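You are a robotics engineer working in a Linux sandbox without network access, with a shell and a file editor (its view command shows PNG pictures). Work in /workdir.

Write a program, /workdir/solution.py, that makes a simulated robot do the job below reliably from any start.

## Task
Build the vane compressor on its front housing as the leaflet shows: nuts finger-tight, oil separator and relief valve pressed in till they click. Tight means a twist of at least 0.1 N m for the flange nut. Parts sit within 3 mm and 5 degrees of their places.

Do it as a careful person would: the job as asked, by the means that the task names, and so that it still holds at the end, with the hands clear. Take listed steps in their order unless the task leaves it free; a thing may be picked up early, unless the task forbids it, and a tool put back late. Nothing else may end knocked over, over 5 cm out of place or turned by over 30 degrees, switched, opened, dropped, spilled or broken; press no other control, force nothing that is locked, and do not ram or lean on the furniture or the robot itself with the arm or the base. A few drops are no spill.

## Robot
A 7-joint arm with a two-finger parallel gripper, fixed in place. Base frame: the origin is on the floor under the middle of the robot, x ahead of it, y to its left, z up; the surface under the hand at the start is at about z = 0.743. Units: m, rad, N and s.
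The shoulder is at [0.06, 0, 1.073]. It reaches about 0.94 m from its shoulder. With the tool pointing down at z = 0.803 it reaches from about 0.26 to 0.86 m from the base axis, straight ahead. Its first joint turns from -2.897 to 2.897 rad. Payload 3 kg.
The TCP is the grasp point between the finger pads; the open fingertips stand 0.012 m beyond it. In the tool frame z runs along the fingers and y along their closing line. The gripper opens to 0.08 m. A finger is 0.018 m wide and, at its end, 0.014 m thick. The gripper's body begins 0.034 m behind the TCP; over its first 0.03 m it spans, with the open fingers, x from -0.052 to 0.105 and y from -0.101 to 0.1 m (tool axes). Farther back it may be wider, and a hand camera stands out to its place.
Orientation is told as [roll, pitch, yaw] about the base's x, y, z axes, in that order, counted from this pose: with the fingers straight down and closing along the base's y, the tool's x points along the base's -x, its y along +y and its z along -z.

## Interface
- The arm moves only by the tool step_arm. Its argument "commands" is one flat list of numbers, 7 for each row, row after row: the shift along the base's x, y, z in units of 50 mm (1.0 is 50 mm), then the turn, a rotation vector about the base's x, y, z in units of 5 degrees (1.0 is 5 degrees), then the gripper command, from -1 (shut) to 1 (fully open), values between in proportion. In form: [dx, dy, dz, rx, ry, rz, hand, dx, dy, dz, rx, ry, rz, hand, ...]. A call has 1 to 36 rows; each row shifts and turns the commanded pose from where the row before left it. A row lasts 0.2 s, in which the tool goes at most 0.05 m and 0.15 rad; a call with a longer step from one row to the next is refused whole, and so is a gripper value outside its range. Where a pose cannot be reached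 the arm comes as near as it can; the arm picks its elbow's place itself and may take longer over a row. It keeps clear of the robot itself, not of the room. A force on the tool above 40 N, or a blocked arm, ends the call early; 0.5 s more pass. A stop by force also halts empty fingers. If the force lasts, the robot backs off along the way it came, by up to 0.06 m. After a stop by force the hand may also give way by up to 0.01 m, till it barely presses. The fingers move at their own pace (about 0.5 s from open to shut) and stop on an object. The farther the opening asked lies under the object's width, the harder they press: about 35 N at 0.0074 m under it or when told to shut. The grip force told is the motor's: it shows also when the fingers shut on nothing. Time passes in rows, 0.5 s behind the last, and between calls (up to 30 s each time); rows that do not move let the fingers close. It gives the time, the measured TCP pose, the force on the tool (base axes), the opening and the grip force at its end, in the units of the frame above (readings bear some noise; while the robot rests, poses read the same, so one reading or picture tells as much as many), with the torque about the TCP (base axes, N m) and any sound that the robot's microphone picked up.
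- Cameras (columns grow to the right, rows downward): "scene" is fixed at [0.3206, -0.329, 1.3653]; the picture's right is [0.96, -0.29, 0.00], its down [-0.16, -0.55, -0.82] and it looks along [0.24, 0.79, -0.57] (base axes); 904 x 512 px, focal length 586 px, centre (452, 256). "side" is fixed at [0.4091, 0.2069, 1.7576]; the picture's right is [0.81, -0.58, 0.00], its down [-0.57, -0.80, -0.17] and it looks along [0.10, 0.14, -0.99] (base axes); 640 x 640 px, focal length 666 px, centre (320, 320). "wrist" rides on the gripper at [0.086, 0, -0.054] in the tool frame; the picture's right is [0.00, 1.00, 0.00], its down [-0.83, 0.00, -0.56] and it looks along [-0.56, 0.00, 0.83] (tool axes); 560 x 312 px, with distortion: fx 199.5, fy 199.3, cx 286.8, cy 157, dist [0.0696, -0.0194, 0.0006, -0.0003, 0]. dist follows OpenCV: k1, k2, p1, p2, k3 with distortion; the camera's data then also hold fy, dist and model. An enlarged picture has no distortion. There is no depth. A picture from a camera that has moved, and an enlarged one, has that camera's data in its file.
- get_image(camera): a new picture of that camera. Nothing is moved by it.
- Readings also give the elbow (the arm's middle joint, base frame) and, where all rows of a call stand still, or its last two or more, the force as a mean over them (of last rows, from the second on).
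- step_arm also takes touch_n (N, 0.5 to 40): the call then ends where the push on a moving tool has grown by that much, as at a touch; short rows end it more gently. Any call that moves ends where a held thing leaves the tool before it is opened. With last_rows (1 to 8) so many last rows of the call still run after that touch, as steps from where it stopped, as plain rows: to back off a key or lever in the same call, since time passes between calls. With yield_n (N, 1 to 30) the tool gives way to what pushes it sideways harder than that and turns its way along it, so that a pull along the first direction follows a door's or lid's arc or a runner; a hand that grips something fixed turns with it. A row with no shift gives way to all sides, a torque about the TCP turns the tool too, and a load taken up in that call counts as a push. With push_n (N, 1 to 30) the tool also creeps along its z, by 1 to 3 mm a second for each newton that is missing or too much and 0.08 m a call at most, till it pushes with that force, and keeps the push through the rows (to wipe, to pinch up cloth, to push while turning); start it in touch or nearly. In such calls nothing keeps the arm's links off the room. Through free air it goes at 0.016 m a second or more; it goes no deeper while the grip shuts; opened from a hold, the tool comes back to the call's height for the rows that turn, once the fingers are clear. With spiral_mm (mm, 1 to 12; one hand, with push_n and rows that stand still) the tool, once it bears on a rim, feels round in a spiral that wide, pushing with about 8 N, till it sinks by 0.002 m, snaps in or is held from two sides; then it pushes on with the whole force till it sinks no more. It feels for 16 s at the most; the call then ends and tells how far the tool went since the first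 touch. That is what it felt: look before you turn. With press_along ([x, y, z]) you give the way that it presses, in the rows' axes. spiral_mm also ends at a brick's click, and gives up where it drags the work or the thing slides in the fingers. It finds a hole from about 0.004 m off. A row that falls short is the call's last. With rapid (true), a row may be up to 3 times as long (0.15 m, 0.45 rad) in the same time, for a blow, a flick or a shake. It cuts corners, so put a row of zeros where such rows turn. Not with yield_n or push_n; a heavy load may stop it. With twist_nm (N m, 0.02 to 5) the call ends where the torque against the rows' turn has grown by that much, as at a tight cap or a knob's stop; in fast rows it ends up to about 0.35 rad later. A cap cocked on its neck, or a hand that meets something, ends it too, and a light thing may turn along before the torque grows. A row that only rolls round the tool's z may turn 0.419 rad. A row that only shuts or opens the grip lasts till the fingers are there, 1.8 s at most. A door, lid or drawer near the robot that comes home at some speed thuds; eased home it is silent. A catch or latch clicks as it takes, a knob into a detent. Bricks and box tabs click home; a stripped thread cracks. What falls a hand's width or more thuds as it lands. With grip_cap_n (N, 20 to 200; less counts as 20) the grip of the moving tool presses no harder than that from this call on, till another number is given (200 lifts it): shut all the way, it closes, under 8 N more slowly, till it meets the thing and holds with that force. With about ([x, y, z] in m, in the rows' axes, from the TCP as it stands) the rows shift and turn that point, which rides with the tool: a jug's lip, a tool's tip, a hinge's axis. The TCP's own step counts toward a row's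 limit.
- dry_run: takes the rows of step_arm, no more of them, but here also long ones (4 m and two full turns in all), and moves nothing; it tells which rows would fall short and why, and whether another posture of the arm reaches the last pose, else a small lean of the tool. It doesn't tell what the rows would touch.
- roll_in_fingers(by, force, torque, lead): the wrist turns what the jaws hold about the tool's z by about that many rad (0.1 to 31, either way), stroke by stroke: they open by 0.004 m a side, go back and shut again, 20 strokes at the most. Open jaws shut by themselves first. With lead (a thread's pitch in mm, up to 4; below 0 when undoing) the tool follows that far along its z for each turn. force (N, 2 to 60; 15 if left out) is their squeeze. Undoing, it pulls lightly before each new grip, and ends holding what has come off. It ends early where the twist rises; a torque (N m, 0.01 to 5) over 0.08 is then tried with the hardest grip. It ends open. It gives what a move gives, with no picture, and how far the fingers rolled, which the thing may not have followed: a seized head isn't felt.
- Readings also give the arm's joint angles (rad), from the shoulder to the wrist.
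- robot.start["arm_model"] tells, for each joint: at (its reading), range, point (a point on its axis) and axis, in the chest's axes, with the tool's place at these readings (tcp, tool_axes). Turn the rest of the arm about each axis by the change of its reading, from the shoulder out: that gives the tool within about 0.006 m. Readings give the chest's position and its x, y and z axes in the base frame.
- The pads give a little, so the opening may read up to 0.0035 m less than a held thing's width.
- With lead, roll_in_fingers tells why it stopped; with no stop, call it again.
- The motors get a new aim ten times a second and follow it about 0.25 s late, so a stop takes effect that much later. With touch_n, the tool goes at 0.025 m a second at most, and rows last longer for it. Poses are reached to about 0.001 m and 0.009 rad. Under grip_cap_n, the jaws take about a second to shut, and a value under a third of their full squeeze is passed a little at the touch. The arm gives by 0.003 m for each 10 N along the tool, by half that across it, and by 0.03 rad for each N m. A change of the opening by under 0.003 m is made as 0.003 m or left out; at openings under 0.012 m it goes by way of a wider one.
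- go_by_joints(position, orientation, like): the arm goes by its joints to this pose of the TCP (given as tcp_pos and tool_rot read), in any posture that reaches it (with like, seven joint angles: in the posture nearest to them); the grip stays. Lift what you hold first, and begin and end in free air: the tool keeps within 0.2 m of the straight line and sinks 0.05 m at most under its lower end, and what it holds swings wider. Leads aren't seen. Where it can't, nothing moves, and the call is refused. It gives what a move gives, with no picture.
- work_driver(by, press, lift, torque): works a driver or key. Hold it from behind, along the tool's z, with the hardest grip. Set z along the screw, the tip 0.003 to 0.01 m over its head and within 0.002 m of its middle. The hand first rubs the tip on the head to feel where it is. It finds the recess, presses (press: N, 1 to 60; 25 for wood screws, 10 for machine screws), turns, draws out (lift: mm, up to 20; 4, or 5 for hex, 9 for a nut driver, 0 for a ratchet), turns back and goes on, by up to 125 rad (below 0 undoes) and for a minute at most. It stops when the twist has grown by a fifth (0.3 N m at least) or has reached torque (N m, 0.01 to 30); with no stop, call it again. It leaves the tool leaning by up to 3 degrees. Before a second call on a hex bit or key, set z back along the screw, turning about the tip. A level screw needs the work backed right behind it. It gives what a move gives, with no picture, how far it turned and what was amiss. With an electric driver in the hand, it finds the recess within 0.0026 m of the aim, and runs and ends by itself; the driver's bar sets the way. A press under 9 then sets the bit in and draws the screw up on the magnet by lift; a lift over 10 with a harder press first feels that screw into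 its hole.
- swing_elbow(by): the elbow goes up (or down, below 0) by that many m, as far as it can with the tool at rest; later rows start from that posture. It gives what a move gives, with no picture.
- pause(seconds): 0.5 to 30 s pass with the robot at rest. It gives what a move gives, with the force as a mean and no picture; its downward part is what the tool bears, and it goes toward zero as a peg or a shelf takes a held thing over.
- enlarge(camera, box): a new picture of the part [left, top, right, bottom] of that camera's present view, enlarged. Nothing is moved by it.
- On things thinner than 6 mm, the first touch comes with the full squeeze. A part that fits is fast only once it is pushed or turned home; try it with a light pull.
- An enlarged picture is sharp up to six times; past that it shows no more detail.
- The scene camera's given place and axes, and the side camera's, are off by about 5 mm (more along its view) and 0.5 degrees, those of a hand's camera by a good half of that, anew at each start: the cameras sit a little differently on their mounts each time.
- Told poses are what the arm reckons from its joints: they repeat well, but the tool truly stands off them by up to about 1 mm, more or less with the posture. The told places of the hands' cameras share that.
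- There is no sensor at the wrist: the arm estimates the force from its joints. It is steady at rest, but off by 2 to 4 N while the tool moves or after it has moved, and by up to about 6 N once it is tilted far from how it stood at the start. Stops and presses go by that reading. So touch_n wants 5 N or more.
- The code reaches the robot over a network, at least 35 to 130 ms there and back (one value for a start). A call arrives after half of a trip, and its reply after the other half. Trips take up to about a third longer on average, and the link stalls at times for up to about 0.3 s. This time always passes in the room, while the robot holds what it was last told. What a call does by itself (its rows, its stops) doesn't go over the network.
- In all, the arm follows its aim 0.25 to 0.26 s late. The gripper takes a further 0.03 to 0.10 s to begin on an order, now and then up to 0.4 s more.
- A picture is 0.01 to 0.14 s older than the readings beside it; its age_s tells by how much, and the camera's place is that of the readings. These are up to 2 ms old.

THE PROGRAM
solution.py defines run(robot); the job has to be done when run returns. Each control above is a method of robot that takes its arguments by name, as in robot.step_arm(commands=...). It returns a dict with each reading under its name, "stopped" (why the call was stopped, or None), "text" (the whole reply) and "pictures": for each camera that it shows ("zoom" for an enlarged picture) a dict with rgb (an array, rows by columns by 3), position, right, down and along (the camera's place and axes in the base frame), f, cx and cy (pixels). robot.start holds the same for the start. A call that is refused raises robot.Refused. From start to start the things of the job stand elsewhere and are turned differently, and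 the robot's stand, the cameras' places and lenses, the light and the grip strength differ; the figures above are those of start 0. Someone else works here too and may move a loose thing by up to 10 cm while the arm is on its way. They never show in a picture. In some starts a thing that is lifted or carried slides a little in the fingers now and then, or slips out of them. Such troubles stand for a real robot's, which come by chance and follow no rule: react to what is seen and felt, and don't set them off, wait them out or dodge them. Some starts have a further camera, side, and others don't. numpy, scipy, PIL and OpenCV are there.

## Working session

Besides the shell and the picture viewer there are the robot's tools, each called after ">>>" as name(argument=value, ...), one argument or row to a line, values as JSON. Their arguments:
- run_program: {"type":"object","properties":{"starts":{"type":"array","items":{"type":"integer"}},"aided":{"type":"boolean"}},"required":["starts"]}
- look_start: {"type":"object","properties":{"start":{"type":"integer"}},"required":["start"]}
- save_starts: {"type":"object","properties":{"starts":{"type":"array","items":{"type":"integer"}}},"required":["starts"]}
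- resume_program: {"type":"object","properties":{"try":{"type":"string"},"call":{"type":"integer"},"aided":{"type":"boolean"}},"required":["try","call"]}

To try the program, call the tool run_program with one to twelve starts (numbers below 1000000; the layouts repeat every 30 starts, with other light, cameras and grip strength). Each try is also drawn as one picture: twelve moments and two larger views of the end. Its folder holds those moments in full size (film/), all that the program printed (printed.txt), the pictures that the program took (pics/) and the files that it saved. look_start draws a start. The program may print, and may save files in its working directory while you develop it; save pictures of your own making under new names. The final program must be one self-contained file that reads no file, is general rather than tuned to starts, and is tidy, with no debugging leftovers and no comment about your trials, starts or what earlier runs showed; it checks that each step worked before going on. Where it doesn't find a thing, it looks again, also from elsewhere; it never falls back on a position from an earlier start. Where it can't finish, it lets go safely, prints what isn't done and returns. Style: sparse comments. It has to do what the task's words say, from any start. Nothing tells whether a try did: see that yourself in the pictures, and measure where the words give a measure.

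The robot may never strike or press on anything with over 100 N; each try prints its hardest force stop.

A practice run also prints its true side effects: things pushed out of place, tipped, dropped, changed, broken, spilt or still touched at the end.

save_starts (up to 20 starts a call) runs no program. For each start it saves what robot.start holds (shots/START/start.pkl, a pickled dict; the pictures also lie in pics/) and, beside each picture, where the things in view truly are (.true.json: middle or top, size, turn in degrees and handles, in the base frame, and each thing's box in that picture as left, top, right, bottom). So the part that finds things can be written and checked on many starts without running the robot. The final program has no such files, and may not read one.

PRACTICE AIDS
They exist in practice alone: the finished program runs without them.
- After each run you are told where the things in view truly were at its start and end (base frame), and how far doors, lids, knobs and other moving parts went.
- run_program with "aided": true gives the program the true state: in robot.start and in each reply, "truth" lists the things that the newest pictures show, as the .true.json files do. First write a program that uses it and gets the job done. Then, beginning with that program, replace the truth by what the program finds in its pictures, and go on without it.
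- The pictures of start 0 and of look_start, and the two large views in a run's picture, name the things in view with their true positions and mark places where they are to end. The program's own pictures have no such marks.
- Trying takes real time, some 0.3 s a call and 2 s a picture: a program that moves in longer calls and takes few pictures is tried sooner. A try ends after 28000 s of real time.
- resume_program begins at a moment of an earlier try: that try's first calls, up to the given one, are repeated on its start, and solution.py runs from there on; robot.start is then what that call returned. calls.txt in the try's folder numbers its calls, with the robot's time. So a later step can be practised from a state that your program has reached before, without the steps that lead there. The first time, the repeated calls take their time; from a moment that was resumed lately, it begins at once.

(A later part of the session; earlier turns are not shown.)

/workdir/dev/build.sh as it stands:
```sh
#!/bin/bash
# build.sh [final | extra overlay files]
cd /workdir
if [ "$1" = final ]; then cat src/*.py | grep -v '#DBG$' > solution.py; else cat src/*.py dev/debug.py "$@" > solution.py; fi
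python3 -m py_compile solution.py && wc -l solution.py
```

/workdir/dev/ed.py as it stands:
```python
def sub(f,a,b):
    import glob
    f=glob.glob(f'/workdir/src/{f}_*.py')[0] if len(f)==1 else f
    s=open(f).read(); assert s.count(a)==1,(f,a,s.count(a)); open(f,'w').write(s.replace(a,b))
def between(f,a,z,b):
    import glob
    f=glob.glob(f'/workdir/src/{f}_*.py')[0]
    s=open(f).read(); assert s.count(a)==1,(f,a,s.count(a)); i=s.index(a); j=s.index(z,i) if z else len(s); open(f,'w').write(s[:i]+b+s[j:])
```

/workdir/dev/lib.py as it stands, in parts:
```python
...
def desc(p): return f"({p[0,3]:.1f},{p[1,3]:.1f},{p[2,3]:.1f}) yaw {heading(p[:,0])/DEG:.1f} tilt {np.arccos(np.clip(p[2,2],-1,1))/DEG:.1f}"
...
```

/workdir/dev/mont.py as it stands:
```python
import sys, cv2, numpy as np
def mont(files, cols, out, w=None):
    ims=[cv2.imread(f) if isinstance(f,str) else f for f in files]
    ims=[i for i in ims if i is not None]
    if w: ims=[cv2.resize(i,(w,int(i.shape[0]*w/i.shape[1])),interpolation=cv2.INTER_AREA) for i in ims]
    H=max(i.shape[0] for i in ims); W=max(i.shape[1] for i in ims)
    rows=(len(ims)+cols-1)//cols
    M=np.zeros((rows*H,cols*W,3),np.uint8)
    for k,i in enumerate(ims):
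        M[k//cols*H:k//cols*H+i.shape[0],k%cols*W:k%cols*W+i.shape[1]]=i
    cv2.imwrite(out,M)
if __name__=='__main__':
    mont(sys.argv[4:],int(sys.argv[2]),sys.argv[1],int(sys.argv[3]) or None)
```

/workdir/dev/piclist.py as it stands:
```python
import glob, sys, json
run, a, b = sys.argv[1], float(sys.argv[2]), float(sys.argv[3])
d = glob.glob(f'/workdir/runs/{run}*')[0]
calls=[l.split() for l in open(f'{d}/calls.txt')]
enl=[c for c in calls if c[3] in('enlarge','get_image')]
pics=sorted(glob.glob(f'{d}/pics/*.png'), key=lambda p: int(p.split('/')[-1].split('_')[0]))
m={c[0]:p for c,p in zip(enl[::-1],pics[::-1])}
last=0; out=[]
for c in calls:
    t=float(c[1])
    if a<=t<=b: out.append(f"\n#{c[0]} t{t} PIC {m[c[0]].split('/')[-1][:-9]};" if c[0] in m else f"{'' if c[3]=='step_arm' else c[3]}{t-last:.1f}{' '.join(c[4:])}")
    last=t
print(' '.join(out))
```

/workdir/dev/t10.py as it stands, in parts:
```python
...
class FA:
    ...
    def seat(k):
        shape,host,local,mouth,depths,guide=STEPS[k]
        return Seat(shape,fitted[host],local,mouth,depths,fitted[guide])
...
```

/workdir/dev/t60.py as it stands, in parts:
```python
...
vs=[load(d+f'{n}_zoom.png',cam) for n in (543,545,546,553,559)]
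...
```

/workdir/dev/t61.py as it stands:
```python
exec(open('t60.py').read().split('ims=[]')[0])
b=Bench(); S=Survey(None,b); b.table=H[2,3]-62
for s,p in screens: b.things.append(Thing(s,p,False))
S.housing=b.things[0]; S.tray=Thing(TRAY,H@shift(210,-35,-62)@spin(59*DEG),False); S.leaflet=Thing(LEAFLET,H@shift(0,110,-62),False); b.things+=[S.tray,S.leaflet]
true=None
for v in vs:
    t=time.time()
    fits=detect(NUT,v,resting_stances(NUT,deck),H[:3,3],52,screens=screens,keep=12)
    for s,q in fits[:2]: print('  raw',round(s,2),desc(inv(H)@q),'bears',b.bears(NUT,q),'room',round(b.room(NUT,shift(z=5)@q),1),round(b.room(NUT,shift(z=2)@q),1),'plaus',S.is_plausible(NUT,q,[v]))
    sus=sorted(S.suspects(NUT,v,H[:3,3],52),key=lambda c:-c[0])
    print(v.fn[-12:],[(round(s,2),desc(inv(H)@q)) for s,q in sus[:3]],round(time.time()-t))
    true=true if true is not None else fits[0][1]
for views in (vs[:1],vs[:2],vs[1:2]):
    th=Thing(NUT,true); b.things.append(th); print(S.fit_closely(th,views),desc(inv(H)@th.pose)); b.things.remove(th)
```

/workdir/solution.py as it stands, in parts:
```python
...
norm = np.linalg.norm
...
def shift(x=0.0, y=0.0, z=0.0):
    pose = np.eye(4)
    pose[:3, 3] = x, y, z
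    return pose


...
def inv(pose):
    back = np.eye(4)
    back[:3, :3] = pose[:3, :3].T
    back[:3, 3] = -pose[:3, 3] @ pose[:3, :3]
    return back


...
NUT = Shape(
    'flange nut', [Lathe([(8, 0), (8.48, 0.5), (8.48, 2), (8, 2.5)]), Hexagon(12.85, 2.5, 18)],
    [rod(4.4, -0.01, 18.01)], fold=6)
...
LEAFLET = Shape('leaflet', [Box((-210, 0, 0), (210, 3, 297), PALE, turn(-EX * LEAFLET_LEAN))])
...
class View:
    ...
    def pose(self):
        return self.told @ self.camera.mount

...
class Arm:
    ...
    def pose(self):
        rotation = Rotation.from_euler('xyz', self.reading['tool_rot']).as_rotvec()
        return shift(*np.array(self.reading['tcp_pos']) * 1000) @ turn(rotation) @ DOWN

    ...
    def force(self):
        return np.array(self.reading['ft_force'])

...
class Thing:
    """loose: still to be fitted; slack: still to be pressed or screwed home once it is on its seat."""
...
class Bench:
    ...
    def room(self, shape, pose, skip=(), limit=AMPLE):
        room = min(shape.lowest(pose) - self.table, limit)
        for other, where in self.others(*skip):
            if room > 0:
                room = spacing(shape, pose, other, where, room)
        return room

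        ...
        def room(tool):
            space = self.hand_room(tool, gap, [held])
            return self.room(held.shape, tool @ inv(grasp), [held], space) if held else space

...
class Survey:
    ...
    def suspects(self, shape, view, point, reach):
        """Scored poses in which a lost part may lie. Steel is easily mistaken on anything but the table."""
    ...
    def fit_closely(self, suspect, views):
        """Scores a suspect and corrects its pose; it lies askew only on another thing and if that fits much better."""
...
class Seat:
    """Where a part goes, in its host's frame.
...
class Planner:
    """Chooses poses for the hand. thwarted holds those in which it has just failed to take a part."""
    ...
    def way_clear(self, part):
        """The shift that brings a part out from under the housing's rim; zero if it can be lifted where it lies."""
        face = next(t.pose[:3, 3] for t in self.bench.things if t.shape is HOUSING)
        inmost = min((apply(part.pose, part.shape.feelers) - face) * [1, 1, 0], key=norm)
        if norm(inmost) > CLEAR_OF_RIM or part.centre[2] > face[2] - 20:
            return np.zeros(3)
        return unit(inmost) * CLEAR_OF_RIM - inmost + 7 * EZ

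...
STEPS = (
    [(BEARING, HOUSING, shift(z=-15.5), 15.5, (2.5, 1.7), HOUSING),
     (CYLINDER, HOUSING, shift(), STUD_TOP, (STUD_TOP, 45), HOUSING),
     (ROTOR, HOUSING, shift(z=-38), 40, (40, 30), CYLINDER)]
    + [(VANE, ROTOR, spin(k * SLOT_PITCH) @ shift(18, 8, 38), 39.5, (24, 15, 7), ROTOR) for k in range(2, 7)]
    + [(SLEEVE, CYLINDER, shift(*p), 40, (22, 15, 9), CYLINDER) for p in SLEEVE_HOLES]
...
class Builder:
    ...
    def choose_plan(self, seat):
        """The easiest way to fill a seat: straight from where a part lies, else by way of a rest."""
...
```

```bash
cd /workdir/dev; export PYTHONPATH=.:$PYTHONPATH
python3 - <<'E'
from ed import sub
sub('f', '''        return ((abs(across) > LEAFLET.high[0] or behind < 0)
                and self.bench.room(shape, shift(z=3) @ pose, [*skip, self.leaflet]) > (-0.7 if doubtful else -2.5)
''', '''        rooms = (self.bench.room(shape, shift(*play * pose[:2, 2], 3) @ pose, [*skip, self.leaflet])
                 for play in ((0, -1.3, 1.3) if doubtful else (0,)))
        return ((abs(across) > LEAFLET.high[0] or behind < 0)
                and any(room > (-0.7 if doubtful else -2.5) for room in rooms)
''')
sub('d', '''        """Steers till a point that rides with the tool is where the goal pose has it."""''', '''        """Steers till a point that rides with the tool is where the goal pose has it, or something is in the way."""''')
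sub('d', '''            if norm(miss * [1, 1, 0.6]) < tolerance + 0.06 * k and not twist.any():''', '''            if norm(miss * [1, 1, 0.6]) < tolerance + 0.06 * k and not twist.any() or self.force[2] > 11:''')
E
cat > t62.py <<'E'
import lib, t10
lib.show=lambda *a:None; lib.note=print
exec(open('t61.py').read().split('true=None')[0])
for v in vs:
    sus=sorted(S.suspects(NUT,v,point,220 if v in vs[2:] else 52),key=lambda c:-c[0])
    print(v.fn[-12:],[(round(float(s),2),desc(inv(H)@q)) for s,q in sus[:4]],flush=True)
    if v is vs[0]: true=sus[0][1]
for views in (vs[:1],vs[1:2],vs[:2]):
    th=Thing(NUT,true); b.things.append(th); S.fit_closely(th,views); b.things.remove(th)
b.things.append(th)
B=Builder.__new__(Builder); B.bench=b; B.arm=S.arm=t10.FA(); B.survey=S; B.planner=Planner(B.arm,b); B.detours=0; B.last_seen={}
shape,host,local,mouth,depths,guide=STEPS[14]
print(t10.pl(B,th,Seat(NUT,b.things[0],local,mouth,depths,b.things[2]))[1], B.planner.way_clear(th))
E
timeout 280 python3 t62.py; cat ../runs/06[0-6]*/printed.txt ../runs/05*/printed.txt | grep -h "gripped" | sed 's/.*\[//; s/\]//' | awk '{print $3}' | sort -n | tail -8 | tr '\n' ' '; grep -n "settle(" ../solution.py
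```

```text
0.5149712505263345
0.547311098497811
0.5546529407381433
0.546373056247939
0.5925632745963585
543_zoom.png [(0.34, '(-67.3,16.3,-43.4) yaw 97.3 tilt 93.5'), (0.2, '(-24.5,21.2,62.6) yaw 18.6 tilt 93.5'), (0.18, '(-20.3,19.7,72.0) yaw -42.0 tilt 180.0'), (0.18, '(-71.5,49.9,-43.4) yaw 104.8 tilt 93.5')]
545_zoom.png [(0.38, '(-51.0,66.4,-43.4) yaw 90.4 tilt 93.5'), (0.32, '(-22.4,30.5,62.6) yaw 21.3 tilt 93.5'), (0.31, '(-55.2,66.5,-43.4) yaw 4.1 tilt 93.5'), (0.24, '(-7.8,66.5,-43.4) yaw 10.0 tilt 93.5')]
546_zoom.png [(0.38, '(-22.5,30.5,62.6) yaw 22.1 tilt 93.5'), (0.38, '(-106.3,2.3,-62.0) yaw 109.7 tilt 0.0'), (0.37, '(-106.6,0.6,-44.0) yaw -83.3 tilt 180.0'), (0.35, '(-21.4,30.8,62.6) yaw 108.5 tilt 93.5')]
553_zoom.png [(0.56, '(-105.3,2.0,-62.0) yaw 98.3 tilt 0.0'), (0.45, '(-105.1,2.0,-62.0) yaw 129.0 tilt 0.0'), (0.39, '(-106.1,0.9,-44.0) yaw -77.8 tilt 180.0'), (0.37, '(-67.8,21.0,-43.4) yaw -170.5 tilt 93.5')]
559_zoom.png [(0.52, '(-106.2,3.0,-62.0) yaw 111.9 tilt 0.0'), (0.5, '(-106.6,4.4,-44.0) yaw -71.3 tilt 180.0'), (0.44, '(131.1,-121.9,-53.4) yaw -119.0 tilt 93.5'), (0.43, '(134.0,-123.7,-53.4) yaw 151.3 tilt 93.5')]
  confirm flange nut [0.34] (-67.4,18.3,-43.4) yaw 85.4 tilt 96.3
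  confirm flange nut [0.] (-67.3,16.3,-43.4) yaw 97.3 tilt 93.5
  confirm flange nut [0.17] (-67.4,18.3,-43.4) yaw 85.4 tilt 96.3
ODD fish (-67.4,18.3,-43.4) yaw 85.4 tilt 96.3 (array([-0.87,  0.  ,  0.  ]), np.float64(0.5110520296678549), np.float64(1.0597442971270417)) 0 22.970839329160185
2.4 2.5 3.1 3.3 3.5 4.2 4.6 6.4 915:    def settle(self, goal, point=np.zeros(3), tolerance=0.6, tries=4):
1877:            arm.settle(withdrawn(tool, 25))
1879:                arm.settle(tool, tolerance=0.8, tries=2)
1943:            arm.settle(tool, tolerance=0.8, tries=2)
2083:            arm.settle(shift(z=depth + 3) @ tool, foot)Traceback (most recent call last):
  File "/workdir/dev/t62.py", line 13, in <module>
    print(t10.pl(B,th,Seat(NUT,b.things[0],local,mouth,depths,b.things[2]))[1], B.planner.way_clear(th))
          ~~~~~~^^^^^^^^^^^^^^^^^^^^^^^^^^^^^^^^^^^^^^^^^^^^^^^^^^^^^^^^^^^
  File "/workdir/dev/t10.py", line 25, in pl
    try: plan=B.choose_plan(seat); part=plan.part
              ~~~~~~~~~~~~~^^^^^^
  File "/workdir/src/h_job.py", line 175, in choose_plan
    if self.planner.way_clear(parts[0]).any() and self.fish_out(parts[0]):
                                                  ~~~~~~~~~~~~~^^^^^^^^^^
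  File "/workdir/src/h_job.py", line 149, in fish_out
    arm.travel(withdrawn(tool, 25), gap)
    ^^^^^^^^^^
AttributeError: 'FA' object has no attribute 'travel'
```

```bash
cd /workdir/dev; export PYTHONPATH=.:$PYTHONPATH; sed -i 's/^for v in vs:/for v in vs[2:3]:/; s/if v is vs\[0\]: true/true/' t62.py; cat >> t62.py <<'E'
for h in range(0,1):
    th.setbacks=0
    plan=B.choose_plan(Seat(NUT,b.things[0],local,mouth,depths,b.things[2])); print(plan.opening, plan.grasp.width, desc(plan.grasp.pose))
E
timeout 280 python3 t62.py 2>&1 | tail -12; sed -n 1866,1918p ../solution.py
```

```text
0.5149712505263345
0.547311098497811
0.5546529407381433
0.546373056247939
0.5925632745963585
546_zoom.png [(0.38, '(-106.3,2.3,-62.0) yaw 109.7 tilt 0.0'), (0.38, '(-22.3,30.7,62.6) yaw 20.7 tilt 93.5'), (0.37, '(-106.6,0.6,-44.0) yaw -83.3 tilt 180.0'), (0.35, '(14.4,53.2,-43.4) yaw 58.0 tilt 93.5')]
  confirm flange nut [0.5] (-104.7,1.5,-62.0) yaw 134.7 tilt 0.0
  confirm flange nut [0.44] (-106.6,2.4,-62.0) yaw 103.0 tilt 0.0
  confirm flange nut [0.45] (-106.6,2.4,-62.0) yaw 110.8 tilt 0.0
nut*Spot c1.0 p20 l20/20 d0 1s [0. 0. 0.]
27.5 13.5 (-1.3,0.0,16.3) yaw 180.0 tilt 160.0
        return False

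    def fish_out(self, part):
        """Brings a part from under the housing's rim into the open; False if there is no room for that."""
        arm, plan = self.arm, self.planner.side_pinch(part)
        if not plan:
            return False
        tool, gap = plan
        self.planner.thwarted.append(tool)
        arm.travel(withdrawn(tool, 25), gap)
        with suppress(Blocked):
            arm.settle(withdrawn(tool, 25))
            if not arm.move(tool, 4, touch_n=9):
                arm.settle(tool, tolerance=0.8, tries=2)
            arm.grip(0)
        grasp = inv(part.pose) @ arm.pose
        for _ in range(2):
            with suppress(Blocked):
                arm.move(withdrawn(tool, 25), 4, touch_n=18)
        arm.wary |= arm.is_off(withdrawn(tool, 25), 10)
        if arm.gap > 2 and not arm.opening:
            arm.held, arm.grasp, arm.held_gap, self.width = part, grasp, arm.gap, arm.gap
            self.set_down()
        else:
            self.miss(part, part.centre)
        return True

    def choose_plan(self, seat):
        """The easiest way to fill a seat: straight from where a part lies, else by way of a rest."""
        parts = sorted(self.bench.loose(seat.shape), key=lambda p: p.setbacks)
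        parts = [p for p in parts if norm((p.centre - seat.pose[:3, 3])[:2]) < 12] or parts
        if seat.shape is BEARING:
            # One behind the housing goes first, before the compressor grows in front of it.
            parts = [min(parts, key=lambda p: (p.setbacks // 4, norm(p.centre - self.survey.on_table(0, 110))))]
        if self.planner.way_clear(parts[0]).any() and self.fish_out(parts[0]):
            raise Setback(f'the {seat.shape.name} lay under the rim of the housing')
        ways = itertools.chain(((0, part, seat) for part in parts),
                               ((3, part, rest) for part in parts for rest in self.rests(part)))
        cheapest, best = np.inf, None
        for detour, part, place in ways:
            extra = detour + part.setbacks
            plan = self.planner.plan(part, place) if extra + 1.7 < cheapest else None
            if plan and plan.cost + extra < cheapest:
                cheapest, best = plan.cost + extra, plan
        if not best:
            part = parts[0]
            part.setbacks += 4
            if not (self.drag_out(part) or self.fish_out(part)) and len(self.bench.loose(seat.shape)) == 1:
                self.miss(part, part.centre)
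            raise Setback(f'the {seat.shape.name} lay where the fingers cannot take it')
        return best

    def fetch(self, seat):
```

```bash
cd /workdir/dev; export PYTHONPATH=.:$PYTHONPATH; python3 -c "
from ed import sub
sub('h','if norm((p.centre - seat.pose[:3, 3])[:2]) < 12] or parts','if norm((p.centre - seat.pose[:3, 3])[:2]) < 20] or parts')"; sed -i 's/^for v in vs\[2:3\]:/b.add(NUT,H@shift(-105.8,2.2,-62)@spin(1.9))\nfor v in vs[2:3]:/' t62.py; timeout 280 python3 t62.py 2>&1 | tail -7
```

```text
  File "/workdir/src/h_job.py", line 188, in choose_plan
    if not (self.drag_out(part) or self.fish_out(part)) and len(self.bench.loose(seat.shape)) == 1:
            ~~~~~~~~~~~~~^^^^^^
  File "/workdir/src/h_job.py", line 130, in drag_out
    arm.travel(shift(z=25) @ tool, gap)
    ^^^^^^^^^^
AttributeError: 'FA' object has no attribute 'travel'
```

```bash
cd /workdir/dev; export PYTHONPATH=.:$PYTHONPATH; timeout 280 python3 t62.py 2>/dev/null | tail -7; grep -n "^class Planner" -A85 ../solution.py; grep -n "    def drag_out" -A32 ../solution.py; sed -n 1488,1538p ../solution.py
```

```text
0.546373056247939
0.5925632745963585
546_zoom.png [(0.38, '(-22.3,30.7,62.6) yaw 20.7 tilt 93.5'), (0.35, '(14.4,53.2,-43.4) yaw 58.0 tilt 93.5'), (0.33, '(-51.2,66.2,-43.4) yaw 9.9 tilt 93.5'), (0.33, '(11.3,54.3,-43.4) yaw -25.5 tilt 93.5')]
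  confirm flange nut [0.49] (-21.3,31.0,63.5) yaw 19.5 tilt 95.0
  confirm flange nut [0.43] (-22.1,30.7,62.6) yaw 19.1 tilt 93.5
  confirm flange nut [0.36] (-22.3,30.7,62.6) yaw 20.7 tilt 93.5
drag [-22.66 -10.57   0.  ] 80 (27.0,18.0,83.5) yaw 85.0 tilt 0.0 0
1595:class Planner:
1596-    """Chooses poses for the hand. thwarted holds those in which it has just failed to take a part."""
1597-
1598-    def __init__(self, arm, bench):
1599-        self.arm, self.bench = arm, bench
1600-        self.thwarted = []
1601-
1602-    def crowding(self, tool, gap, part, path=AT_REST):
1603-        """The cost of what stands close to the hand along a path; infinite if the hand has no room."""
1604-        costs = []
1605-        for step in path:
1606-            rooms = []
1607-            for rise, least in ((0, 0.2), (3, 1.2), (9, 1.2), (25, 1.2)):
1608-                rooms.append(self.bench.hand_room(withdrawn(step @ tool, rise), gap, [part]))
1609-                if rooms[-1] < least or strain(step @ tool) > max(strain(tool), 1):
1610-                    return np.inf
1611-            clutter = self.bench.clutter_room(step @ tool, gap)
1612-            costs.append(0.6 * ramp(rooms[1], 3.5, 1.2) + 0.4 * ramp(rooms[2], 9, 2)
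1613-                         + 1.5 * ramp(clutter, 25, 5) + 8 * (clutter < 3))
1614-        return max(costs)
1615-
1616-    def easiest(self, options, gaps, part, budget=np.inf, path=AT_REST, most_lean=MOST_LEAN, most_strain=MOST_STRAIN):
1617-        """Of (cost, tool) options and (cost, gap) openings the best that the arm can take, as (cost, tool, gap)."""
1618-        ranked, now = [], sum(posture(self.arm.aim)[1:])
1619-        for cost, tool in options:
1620-            repeats = sum(alike(tool, other) for other in self.thwarted)
1621-            steep = -tool[2, 2] > np.cos(most_lean) and abs(tool[2, 1]) < 0.55
1622-            if steep and strain(tool) < most_strain and repeats < 2:
1623-                lean, azimuth, twist = posture(tool)
1624-                effort = max(strain(tool), strain(shift(z=50) @ tool))
1625-                ranked.append((cost + 0.5 * norm(lean) + 1.2 * effort ** 2 + abs(tool[2, 1]) + 1.5 * repeats
1626-                               + 0.04 * abs(azimuth + twist - now) + 0.01 * (twist - MID_TWIST) ** 2, tool))
1627-        best = budget, None, None
1628-        for cost, tool in sorted(ranked, key=lambda r: r[0]):
1629-            if cost > best[0] - 0.05 or self.bench.room(HAND, tool, [part]) < 1:
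1630-                continue
1631-            for extra, gap in gaps:
1632-                if cost + extra < best[0]:
1633-                    total = cost + extra + self.crowding(tool, gap, part, path)
1634-                    if total < best[0] and not self.arm.fails_at(tool):
1635-                        best = total, tool, gap
1636-        return best
1637-
1638-    def release_pose(self, part, grasp, width, seat, budget=np.inf):
1639-        options = [(cost, pose @ grasp) for cost, pose in seat.placements(grasp)]
1640-        gaps = [(0, max(width + 7, LEAST_OPENING)), (0.15, max(width + 4, LEAST_OPENING))]
1641-        return self.easiest(options, gaps, part, budget)
1642-
1643-    def way_clear(self, part):
1644-        """The shift that brings a part out from under the housing's rim; zero if it can be lifted where it lies."""
1645-        face = next(t.pose[:3, 3] for t in self.bench.things if t.shape is HOUSING)
1646-        inmost = min((apply(part.pose, part.shape.feelers) - face) * [1, 1, 0], key=norm)
1647-        if norm(inmost) > CLEAR_OF_RIM or part.centre[2] > face[2] - 20:
1648-            return np.zeros(3)
1649-        return unit(inmost) * CLEAR_OF_RIM - inmost + 7 * EZ
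1650-
1651-    def choose(self, part, seat):
1652-        shape, pose, best = part.shape, rolled_level(part.shape, part.pose), None
1653-        way = self.way_clear(part)
1654-        path = (*AT_REST, shift(*way)) if way.any() else AT_REST
1655-        for grasp in grasps(shape):
1656-            if best and grasp.cost > (best.cost + best.grasp.cost) / 2:
1657-                break
1658-            if not any(-(p @ grasp.pose)[2, 2] > np.cos(MOST_LEAN) for _, p in seat.placements(grasp.pose)):
1659-                continue
1660-            gaps = [(0, grasp.width + 14), (0.15, grasp.width + 8), (0.6, grasp.width + 4.5)]
1661-            options = [(0, pose @ twin @ grasp.pose) for twin in shape.twins()]
1662-            budget = (best.cost if best else np.inf) - grasp.cost
1663-            taking, tool, gap = self.easiest(options, gaps, part, budget, path)
1664-            bodies = [(HAND, grasp.pose)] + fingers(grasp.pose, grasp.width + 2.5)
1665-            if tool is None or any(spacing(*body, shape, np.eye(4)) < 0 for body in bodies):
1666-                continue
1667-            giving, release, _ = self.release_pose(part, grasp.pose, grasp.width, seat, budget - taking)
1668-            if release is not None:
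1669-                best = Plan(grasp.cost + taking + giving, part, grasp, tool, gap, seat, release)
1670-        return best
1671-
1672-    def plan(self, part, seat):
1673-        """How to take a part so that it can be brought to the seat; None if there is no way."""
1674-        for _ in range(15):
1675-            plan = self.choose(part, seat)
1676-            if not plan or self.arm.reaches(plan.tool) and self.arm.reaches(plan.release):
1677-                return plan
1678-        return None
1679-
1680-    def can_take(self, part, way):
1851:    def drag_out(self, part):
1852-        """Draws a part out of a tight or far corner with a fingertip; False if there is no room for that."""
1853-        arm = self.arm
1854-        for way in itertools.islice(self.ways_out(part), 6):
1855-            for stroke in (way, way / 2, way / 4):
1856-                plan = self.planner.drag(part, stroke) if norm(stroke) > 10 else None
1857-                if plan:
1858-                    tool, gap = plan
1859-                    arm.travel(shift(z=25) @ tool, gap)
1860-                    self.miss(part, part.centre + stroke)
1861-                    arm.move(shift(z=-6) @ tool, 2.5, touch_n=7)
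1862-                    arm.move(shift(z=arm.pose[2, 3] - tool[2, 3] - 2.5) @ tool)
1863-                    arm.nudge(stroke, 4, touch_n=18)
1864-                    arm.nudge(30 * EZ, 8)
1865-                    return True
1866-        return False
1867-
1868-    def fish_out(self, part):
1869-        """Brings a part from under the housing's rim into the open; False if there is no room for that."""
1870-        arm, plan = self.arm, self.planner.side_pinch(part)
1871-        if not plan:
1872-            return False
1873-        tool, gap = plan
1874-        self.planner.thwarted.append(tool)
1875-        arm.travel(withdrawn(tool, 25), gap)
1876-        with suppress(Blocked):
1877-            arm.settle(withdrawn(tool, 25))
1878-            if not arm.move(tool, 4, touch_n=9):
1879-                arm.settle(tool, tolerance=0.8, tries=2)
1880-            arm.grip(0)
1881-        grasp = inv(part.pose) @ arm.pose
1882-        for _ in range(2):
1883-            with suppress(Blocked):
            contact = (abs(apply(inv(pad), strip)) < PAD_HALF).all(1).sum() / 6
            if contact > 2:
                weakness = (0.07 * max(12 - contact, 0) + 2 / contact + 0.04 * abs(offset)
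                            + 0.03 * max(floor - max(span[1] - 21, floors[0]), 0))
                yield Grasp(cost + abs(pitch) + weakness, at @ pad @ shift(z=PAD_HALF - FINGERTIP), width)


@cache
def grasps(shape):
    walls = [(16.8, spin(a) @ shift(y=41.5) @ spin(b)) for a in (np.pi / 2, -np.pi / 2) for b in (0, np.pi)]
    walls += [(22.8, spin(a) @ shift(y=38.5) @ spin(b)) for a in (0, np.pi) for b in (0, np.pi)]
    families = {
        BEARING: [pinches(24, (1, 14.6), (1.5, 4.5), overhangs=(10,))],
        CYLINDER: [pinches(width, (0, 40), (21, 26), at, pitches=STEEP, cost=width / 60) for width, at in walls],
        ROTOR: [pinches(16, (78, 102), (81, 85), spin(k * 14.4 * DEG), pitches=STEEP + (65, 90)) for k in range(5)]
        + [pinches(54.5, (38, 77), (47,), spin(k * 14.4 * DEG), pitches=(65, 90, 115), cost=1) for k in range(5)],
        VANE: [pinches(4, (1, 38.5), (12, 18, 27), breadth=14, overhangs=(6.5, 5)),
               pinches(16, (1, 38.5), (12, 18), spin(np.pi / 2), 2.2, (1.5,), cost=0.5)],
        SLEEVE: [pinches(13, (1, 38.4), (12, 18, 24), overhangs=(5.3,))],
        PLATE: [pinches(36, (14, 25.5), (15.5,), spin(k * 15 * DEG), pitches=STEEP) for k in range(24)],
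        NUT: [pinches(13.5, (2.5, 18), (1.5, 7), breadth=7, overhangs=(5.8,)),
              pinches(17, (0, 2.5), (-5,), pitches=(135, 155, 180))],
        VALVE: [pinches(14, (18, 36.5), (12, 23, 28), spin(k * 15 * DEG), overhangs=(5.8,)) for k in range(4)],
        SEPARATOR: [pinches(22, (8, 41.5), (14, 23, 28), overhangs=(9.5,))]}[shape]
    if shape.size < 60:
        _, half, length = shape.high
        across_ends = shift(0, -half, length / 2) @ turn(-EX * np.pi / 2)
        families.append(pinches(length, (0, 2 * half), (half / 4,), across_ends, 10, (4,), STEEP, cost=1))
    return sorted(itertools.chain(*families), key=lambda g: g.cost)


def rolled_level(shape, pose):
    """The pose of a part on its side, rolled so that the fingers close level, if it is round or rolls in them."""
    rolls = (shape.fold == 0 or shape in (NUT, VALVE)) and abs(pose[2, 2]) < 0.98
    sides = 24 if shape is VALVE else 1
    return pose @ spin(wrap(sides * np.arctan2(pose[2, 1], pose[2, 0])) / sides) if rolls else pose


def withdrawn(tool, rise):
    """The tool on its way out: straight up, or twice as far back along the fingers if they lean far over."""
    return shift(z=rise) @ tool if -tool[2, 2] > np.cos(MOST_LEAN + DEG) else tool @ shift(z=-2 * rise)


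def alike(a, b):
    """Whether two tool poses put the fingers in about the same places."""
    step = inv(a) @ b
    return norm(step[:3, 3]) < 8 and min(abs(step[1, 1]), step[2, 2]) > 0.96


class Seat:
    """Where a part goes, in its host's frame.
```

```bash
cd /workdir/dev; ./build.sh final; cp ../solution.py final_070.py; cp -r ../src src_070; diff final_067.py final_070.py; awk 'length>120' ../solution.py | wc -l; grep -n "def force" -B1 -A3 ../solution.py
```

```text
2268 solution.py
916c916
<         """Steers till a point that rides with the tool is where the goal pose has it."""
---
>         """Steers till a point that rides with the tool is where the goal pose has it, or something is in the way."""
921c921
<             if norm(miss * [1, 1, 0.6]) < tolerance + 0.06 * k and not twist.any():
---
>             if norm(miss * [1, 1, 0.6]) < tolerance + 0.06 * k and not twist.any() or self.force[2] > 11:
1315a1316,1317
>         rooms = (self.bench.room(shape, shift(*play * pose[:2, 2], 3) @ pose, [*skip, self.leaflet])
>                  for play in ((0, -1.3, 1.3) if doubtful else (0,)))
1317c1319
<                 and self.bench.room(shape, shift(z=3) @ pose, [*skip, self.leaflet]) > (-0.7 if doubtful else -2.5)
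---
>                 and any(room > (-0.7 if doubtful else -2.5) for room in rooms)
1896c1898
<         parts = [p for p in parts if norm((p.centre - seat.pose[:3, 3])[:2]) < 12] or parts
---
>         parts = [p for p in parts if norm((p.centre - seat.pose[:3, 3])[:2]) < 20] or parts
0
799-    @property
800:    def force(self):
801-        return np.array(self.reading['ft_force'])
802-
803-    @property
```

>>> run_program(
  starts=[1802,1839,1873,1909],
)

```text
start 1802: the program ran to its end; ended at 1162 s after 672 calls; force stops 1, the hardest at 41 N; side effects: none; picture: runs/070_start1802/film.png
truly, at the start (base frame, m): needle bearing middle [0.884, 0.278, 0.755], turned 59.0 degrees; needle bearing middle [0.821, 0.216, 0.755], turned 17.0 degrees; oval cylinder middle [0.47, 0.019, 0.767], turned -65.0 degrees; slotted rotor middle [0.521, -0.122, 0.799], turned 171.0 degrees; vane middle [0.628, -0.188, 0.772], turned 3.0 degrees; vane middle [0.629, -0.214, 0.772], turned 3.0 degrees; vane middle [0.63, -0.24, 0.772], turned 3.0 degrees; vane middle [0.632, -0.266, 0.772], turned 3.0 degrees; vane middle [0.633, -0.292, 0.772], turned 3.0 degrees; valve sleeve middle [0.707, -0.356, 0.767], turned 127.0 degrees; valve sleeve middle [0.516, -0.239, 0.767], turned -52.0 degrees; end plate middle [0.74, 0.164, 0.76], turned -175.0 degrees; flange nut middle [0.562, 0.093, 0.756], turned -106.0 degrees; flange nut middle [0.567, 0.03, 0.756], turned -79.0 degrees; flange nut middle [0.597, -0.017, 0.756], turned -58.0 degrees; flange nut middle [0.592, -0.11, 0.756], turned -110.0 degrees
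truly, at the end (base frame, m): needle bearing middle [0.704, -0.023, 0.867], turned 24.0 degrees; needle bearing middle [0.704, -0.024, 0.801], turned -177.0 degrees; oval cylinder middle [0.705, -0.023, 0.829], turned -88.0 degrees; slotted rotor middle [0.704, -0.024, 0.823], turned -160.0 degrees; vane middle [0.713, -0.04, 0.829], turned -87.0 degrees; vane middle [0.692, -0.037, 0.829], turned -158.0 degrees; vane middle [0.688, -0.016, 0.829], turned 128.0 degrees; vane middle [0.707, -0.006, 0.829], turned 56.0 degrees; vane middle [0.722, -0.021, 0.829], turned -15.0 degrees; valve sleeve middle [0.744, -0.022, 0.829], turned 134.0 degrees; valve sleeve middle [0.666, -0.025, 0.829], turned 30.0 degrees; end plate middle [0.704, -0.024, 0.862], turned -88.0 degrees; flange nut middle [0.676, 0.007, 0.872], turned -101.0 degrees; flange nut middle [0.736, 0.001, 0.872], turned -43.0 degrees; flange nut middle [0.738, -0.046, 0.872], turned -42.0 degrees; flange nut middle [0.679, -0.056, 0.872], turned -101.0 degrees
The compressor is built.

start 1839: the program ran to its end; ended at 1301 s after 785 calls; force stops 0; side effects: none; picture: runs/070_start1839/film.png
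truly, at the start (base frame, m): needle bearing middle [0.419, 0.677, 0.754], turned 134.0 degrees; needle bearing middle [0.558, 0.678, 0.754], turned 43.0 degrees; oval cylinder middle [0.407, 0.385, 0.766], turned 64.0 degrees; slotted rotor middle [0.597, 0.517, 0.798], turned 70.0 degrees; vane middle [0.561, 0.404, 0.771], turned 44.0 degrees; vane middle [0.579, 0.386, 0.771], turned 44.0 degrees; vane middle [0.597, 0.367, 0.771], turned 44.0 degrees; vane middle [0.615, 0.348, 0.771], turned 44.0 degrees; vane middle [0.633, 0.329, 0.771], turned 44.0 degrees; valve sleeve middle [0.612, 0.22, 0.766], turned 145.0 degrees; valve sleeve middle [0.684, 0.565, 0.766], turned 6.0 degrees; end plate middle [0.413, 0.803, 0.759], turned 158.0 degrees; flange nut middle [0.403, 0.578, 0.755], turned -61.0 degrees; flange nut middle [0.411, 0.511, 0.755], turned -61.0 degrees; flange nut middle [0.469, 0.486, 0.755], turned -38.0 degrees; flange nut middle [0.506, 0.455, 0.755], turned 13.0 degrees
truly, at the end (base frame, m): needle bearing middle [0.524, 0.574, 0.8], turned 69.0 degrees; needle bearing middle [0.525, 0.574, 0.866], turned 5.0 degrees; oval cylinder middle [0.525, 0.574, 0.828], turned -45.0 degrees; slotted rotor middle [0.525, 0.574, 0.822], turned 101.0 degrees; vane middle [0.535, 0.589, 0.828], turned 29.0 degrees; vane middle [0.542, 0.569, 0.828], turned -43.0 degrees; vane middle [0.525, 0.556, 0.828], turned -114.0 degrees; vane middle [0.507, 0.568, 0.828], turned 174.0 degrees; vane middle [0.514, 0.589, 0.828], turned 101.0 degrees; valve sleeve middle [0.497, 0.546, 0.828], turned 107.0 degrees; end plate middle [0.525, 0.574, 0.861], turned -45.0 degrees; flange nut middle [0.484, 0.577, 0.871], turned 3.0 degrees; flange nut middle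 [0.565, 0.582, 0.871], turned -57.0 degrees; flange nut middle [0.528, 0.533, 0.871], turned -57.0 degrees; flange nut middle [0.531, 0.614, 0.871], turned 3.0 degrees; oil separator middle [0.549, 0.598, 0.876], turned -45.0 degrees
the needle bearing lay where the fingers cannot take it
The compressor is built.

start 1873: the program ran to its end; ended at 1246 s after 752 calls; force stops 0; side effects: none; picture: runs/070_start1873/film.png
truly, at the start (base frame, m): needle bearing middle [0.44, 0.357, 0.738], turned -146.0 degrees; needle bearing middle [0.767, 0.367, 0.738], turned -61.0 degrees; oval cylinder middle [0.595, 0.315, 0.75], turned -101.0 degrees; slotted rotor middle [0.458, 0.037, 0.782], turned 151.0 degrees; vane middle [0.595, -0.016, 0.755], turned 3.0 degrees; vane middle [0.597, -0.042, 0.755], turned 3.0 degrees; vane middle [0.598, -0.068, 0.755], turned 3.0 degrees; vane middle [0.599, -0.094, 0.755], turned 3.0 degrees; vane middle [0.601, -0.12, 0.755], turned 3.0 degrees; valve sleeve middle [0.801, -0.074, 0.75], turned 35.0 degrees; valve sleeve middle [0.696, 0.018, 0.75], turned -68.0 degrees; end plate middle [0.438, 0.213, 0.743], turned -20.0 degrees; flange nut middle [0.537, 0.202, 0.739], turned 59.0 degrees; flange nut middle [0.579, 0.135, 0.739], turned -91.0 degrees; flange nut middle [0.522, 0.073, 0.739], turned -95.0 degrees; flange nut middle [0.578, 0.051, 0.739], turned -88.0 degrees
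truly, at the end (base frame, m): needle bearing middle [0.67, 0.132, 0.851], turned -144.0 degrees; needle bearing middle [0.67, 0.131, 0.785], turned 101.0 degrees; oval cylinder middle [0.67, 0.132, 0.812], turned -87.0 degrees; slotted rotor middle [0.67, 0.131, 0.806], turned 135.0 degrees; vane middle [0.687, 0.137, 0.812], turned -7.0 degrees; vane middle [0.681, 0.117, 0.812], turned -81.0 degrees; vane middle [0.66, 0.117, 0.812], turned -153.0 degrees; vane middle [0.653, 0.137, 0.812], turned 135.0 degrees; vane middle [0.67, 0.149, 0.812], turned 64.0 degrees; valve sleeve middle [0.631, 0.13, 0.812], turned 35.0 degrees; valve sleeve middle [0.71, 0.134, 0.812], turned -68.0 degrees; end plate middle [0.67, 0.131, 0.845], turned -87.0 degrees; flange nut middle [0.642, 0.161, 0.855], turned 80.0 degrees; flange nut middle [0.645, 0.098, 0.855], turned -101.0 degrees; flange nut middle [0.704, 0.109, 0.855], turned -103.0 degrees; flange nut middle [0.702, 0.156, 0.855], turned -102.0 degrees
the vane slipped out of the fingers
the vane slipped out of the fingers
The compressor is built.

start 1909: the program ran to its end; ended at 1174 s after 725 calls; force stops 0; side effects: none; picture: runs/070_start1909/film.png
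truly, at the start (base frame, m): needle bearing middle [0.27, 0.611, 0.738], turned 27.0 degrees; needle bearing middle [0.371, 0.72, 0.738], turned 77.0 degrees; oval cylinder middle [0.173, 0.652, 0.75], turned -120.0 degrees; slotted rotor middle [0.486, 0.528, 0.782], turned 129.0 degrees; vane middle [0.483, 0.44, 0.755], turned 64.0 degrees; vane middle [0.507, 0.428, 0.755], turned 64.0 degrees; vane middle [0.53, 0.417, 0.755], turned 64.0 degrees; vane middle [0.554, 0.406, 0.755], turned 64.0 degrees; vane middle [0.577, 0.395, 0.755], turned 64.0 degrees; valve sleeve middle [0.29, 0.378, 0.75], turned -108.0 degrees; valve sleeve middle [0.496, 0.364, 0.75], turned -131.0 degrees; end plate middle [0.281, 0.744, 0.743], turned -43.0 degrees; flange nut middle [0.317, 0.43, 0.739], turned -94.0 degrees; flange nut middle [0.254, 0.558, 0.739], turned -17.0 degrees; flange nut middle [0.291, 0.498, 0.739], turned -34.0 degrees; flange nut middle [0.393, 0.459, 0.739], turned 146.0 degrees
truly, at the end (base frame, m): needle bearing middle [0.388, 0.583, 0.785], turned -123.0 degrees; needle bearing middle [0.389, 0.583, 0.851], turned 78.0 degrees; oval cylinder middle [0.388, 0.583, 0.812], turned -34.0 degrees; slotted rotor middle [0.388, 0.583, 0.806], turned 113.0 degrees; vane middle [0.406, 0.582, 0.812], turned -31.0 degrees; vane middle [0.393, 0.565, 0.812], turned -102.0 degrees; vane middle [0.373, 0.573, 0.812], turned -174.0 degrees; vane middle [0.375, 0.594, 0.812], turned 114.0 degrees; vane middle [0.395, 0.6, 0.812], turned 43.0 degrees; valve sleeve middle [0.366, 0.55, 0.812], turned -100.0 degrees; valve sleeve middle [0.41, 0.616, 0.812], turned -124.0 degrees; end plate middle [0.388, 0.583, 0.845], turned -34.0 degrees; flange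 nut middle [0.347, 0.578, 0.855], turned -103.0 degrees; flange nut middle [0.426, 0.597, 0.855], turned 18.0 degrees; flange nut middle [0.399, 0.543, 0.855], turned -43.0 degrees; flange nut middle [0.387, 0.623, 0.855], turned 138.0 degrees
The compressor is built.
```

```bash
cd /workdir; cmp solution.py dev/final_070.py && echo same; cd /workdir/dev; PYTHONPATH=.:$PYTHONPATH python3 mont.py /tmp/m2.png 4 480 $(for r in ../runs/070_*; do ls $r/pics/*.png | sort -t/ -k5 -n | tail -1; done) $(for r in ../runs/070_*; do ls $r/pics/*.png | sort -t/ -k5 -n | tail -5 | head -1; done); ls -d ../runs/070_*; python3 piclist.py 070_start1839 500 800
```

```text
same
../runs/070_start1802
../runs/070_start1839
../runs/070_start1873
../runs/070_start1909
2.0 1.6 1.0 1.5 1.0 1.6 4.2 
#318 t512.1 PIC 358; 0.9 2.0 1.0 0.9 1.6 5.0 
#325 t523.6 PIC 366; 1.1 1.0 0.9 1.0 1.0 3.1 1.2 1.6 2.6 1.7 1.6 dry_run0.1 1.4 3.6 
#340 t545.5 PIC 381; dry_run0.2 1.9 1.6 1.2 1.5 0.8 1.6 dry_run0.9 4.0 
#350 t559.3 PIC 392; 0.8 2.0 1.0 1.0 0.9 1.6 dry_run0.4 5.9 
#359 t573.0 PIC 401; 1.5 1.0 3.0 0.9 1.6 
#365 t581.1 PIC 408; dry_run3.1 dry_run0.1 dry_run0.1 0.8 4.7 
#371 t590.0 PIC 414; 0.9 2.0 1.0 0.9 1.6 dry_run0.5 7.1 
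#379 t604.1 PIC 422; 1.3 1.0 3.2 1.0 1.5 dry_run0.1 1.2 4.2 
#388 t617.7 PIC 432; dry_run0.7 dry_run0.1 dry_run0.0 7.8 1.4 
#394 t627.8 PIC 438; 1.2 1.6 1.0 0.9 1.5 1.6 dry_run0.1 7.0 
#403 t642.7 PIC 447; 1.2 0.9 1.0 1.4 1.0 1.5 dry_run0.1 1.8 6.2 
#413 t657.8 PIC 458; 
#414 t661.9 PIC 459; 4.3 
#416 t666.3 PIC 461; 4.8 
#418 t671.2 PIC 463; 1.6 1.6 1.0 0.9 1.5 1.6 7.0 
#426 t686.5 PIC 472; 1.2 1.0 0.9 3.8 1.3 1.5 
#433 t696.3 PIC 479; 4.9 
#435 t701.3 PIC 481; 0.9 1.6 0.9 1.0 1.0 1.6 4.8 
#443 t713.2 PIC 489; 1.3 0.9 1.0 1.8 1.2 1.1 1.2 1.0 1.5 
#453 t724.3 PIC 500; 1.9 1.4 1.2 1.2 1.1 1.2 1.2 1.2 1.1 1.2 1.2 1.2 1.7 1.6 
#468 t742.8 PIC 515; dry_run0.2 2.8 
#471 t745.9 PIC 518; 0.9 1.5 1.0 1.0 1.5 dry_run0.2 3.9 
#479 t756.0 PIC 527; 1.2 1.0 1.5 2.0 0.8 3.4 3.2 3.4 3.1 3.6 3.2 3.6 3.2 3.2 3.1 3.6
```

View /tmp/m2.png

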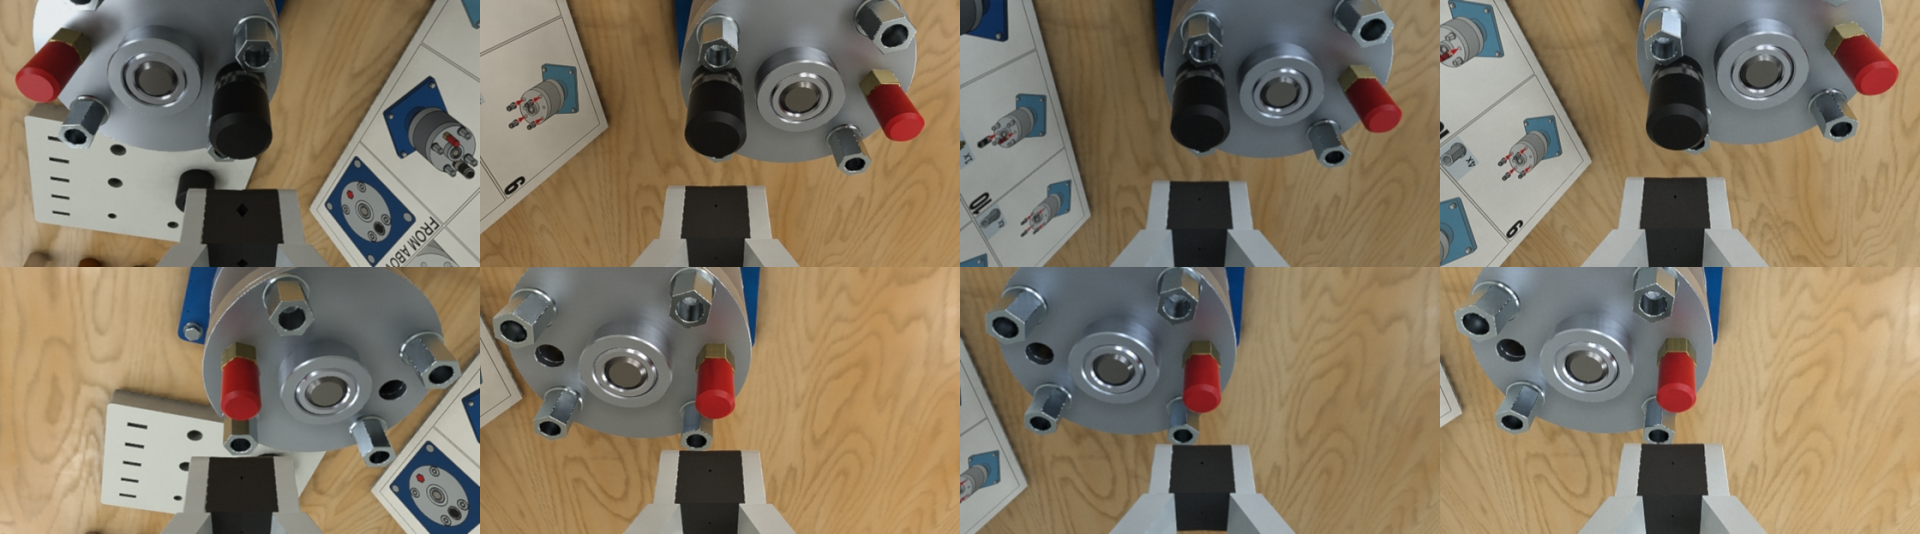

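```bash
cd /workdir/dev; ls ../runs/070_start1839/pics | grep -E '^(40[18]|414|422|432|438|447)' | grep png; PYTHONPATH=.:$PYTHONPATH python3 mont.py /tmp/m3.png 3 560 $(ls ../runs/070_start1839/pics/*.png | grep -E '/(392|40[18]|414|422|432|438|447|458)'); cat ../runs/070_start1839/printed.txt | head -30
```

```text
401_zoom.png
408_zoom.png
414_zoom.png
422_zoom.png
432_zoom.png
438_zoom.png
447_zoom.png
the needle bearing lay where the fingers cannot take it
The compressor is built.
```

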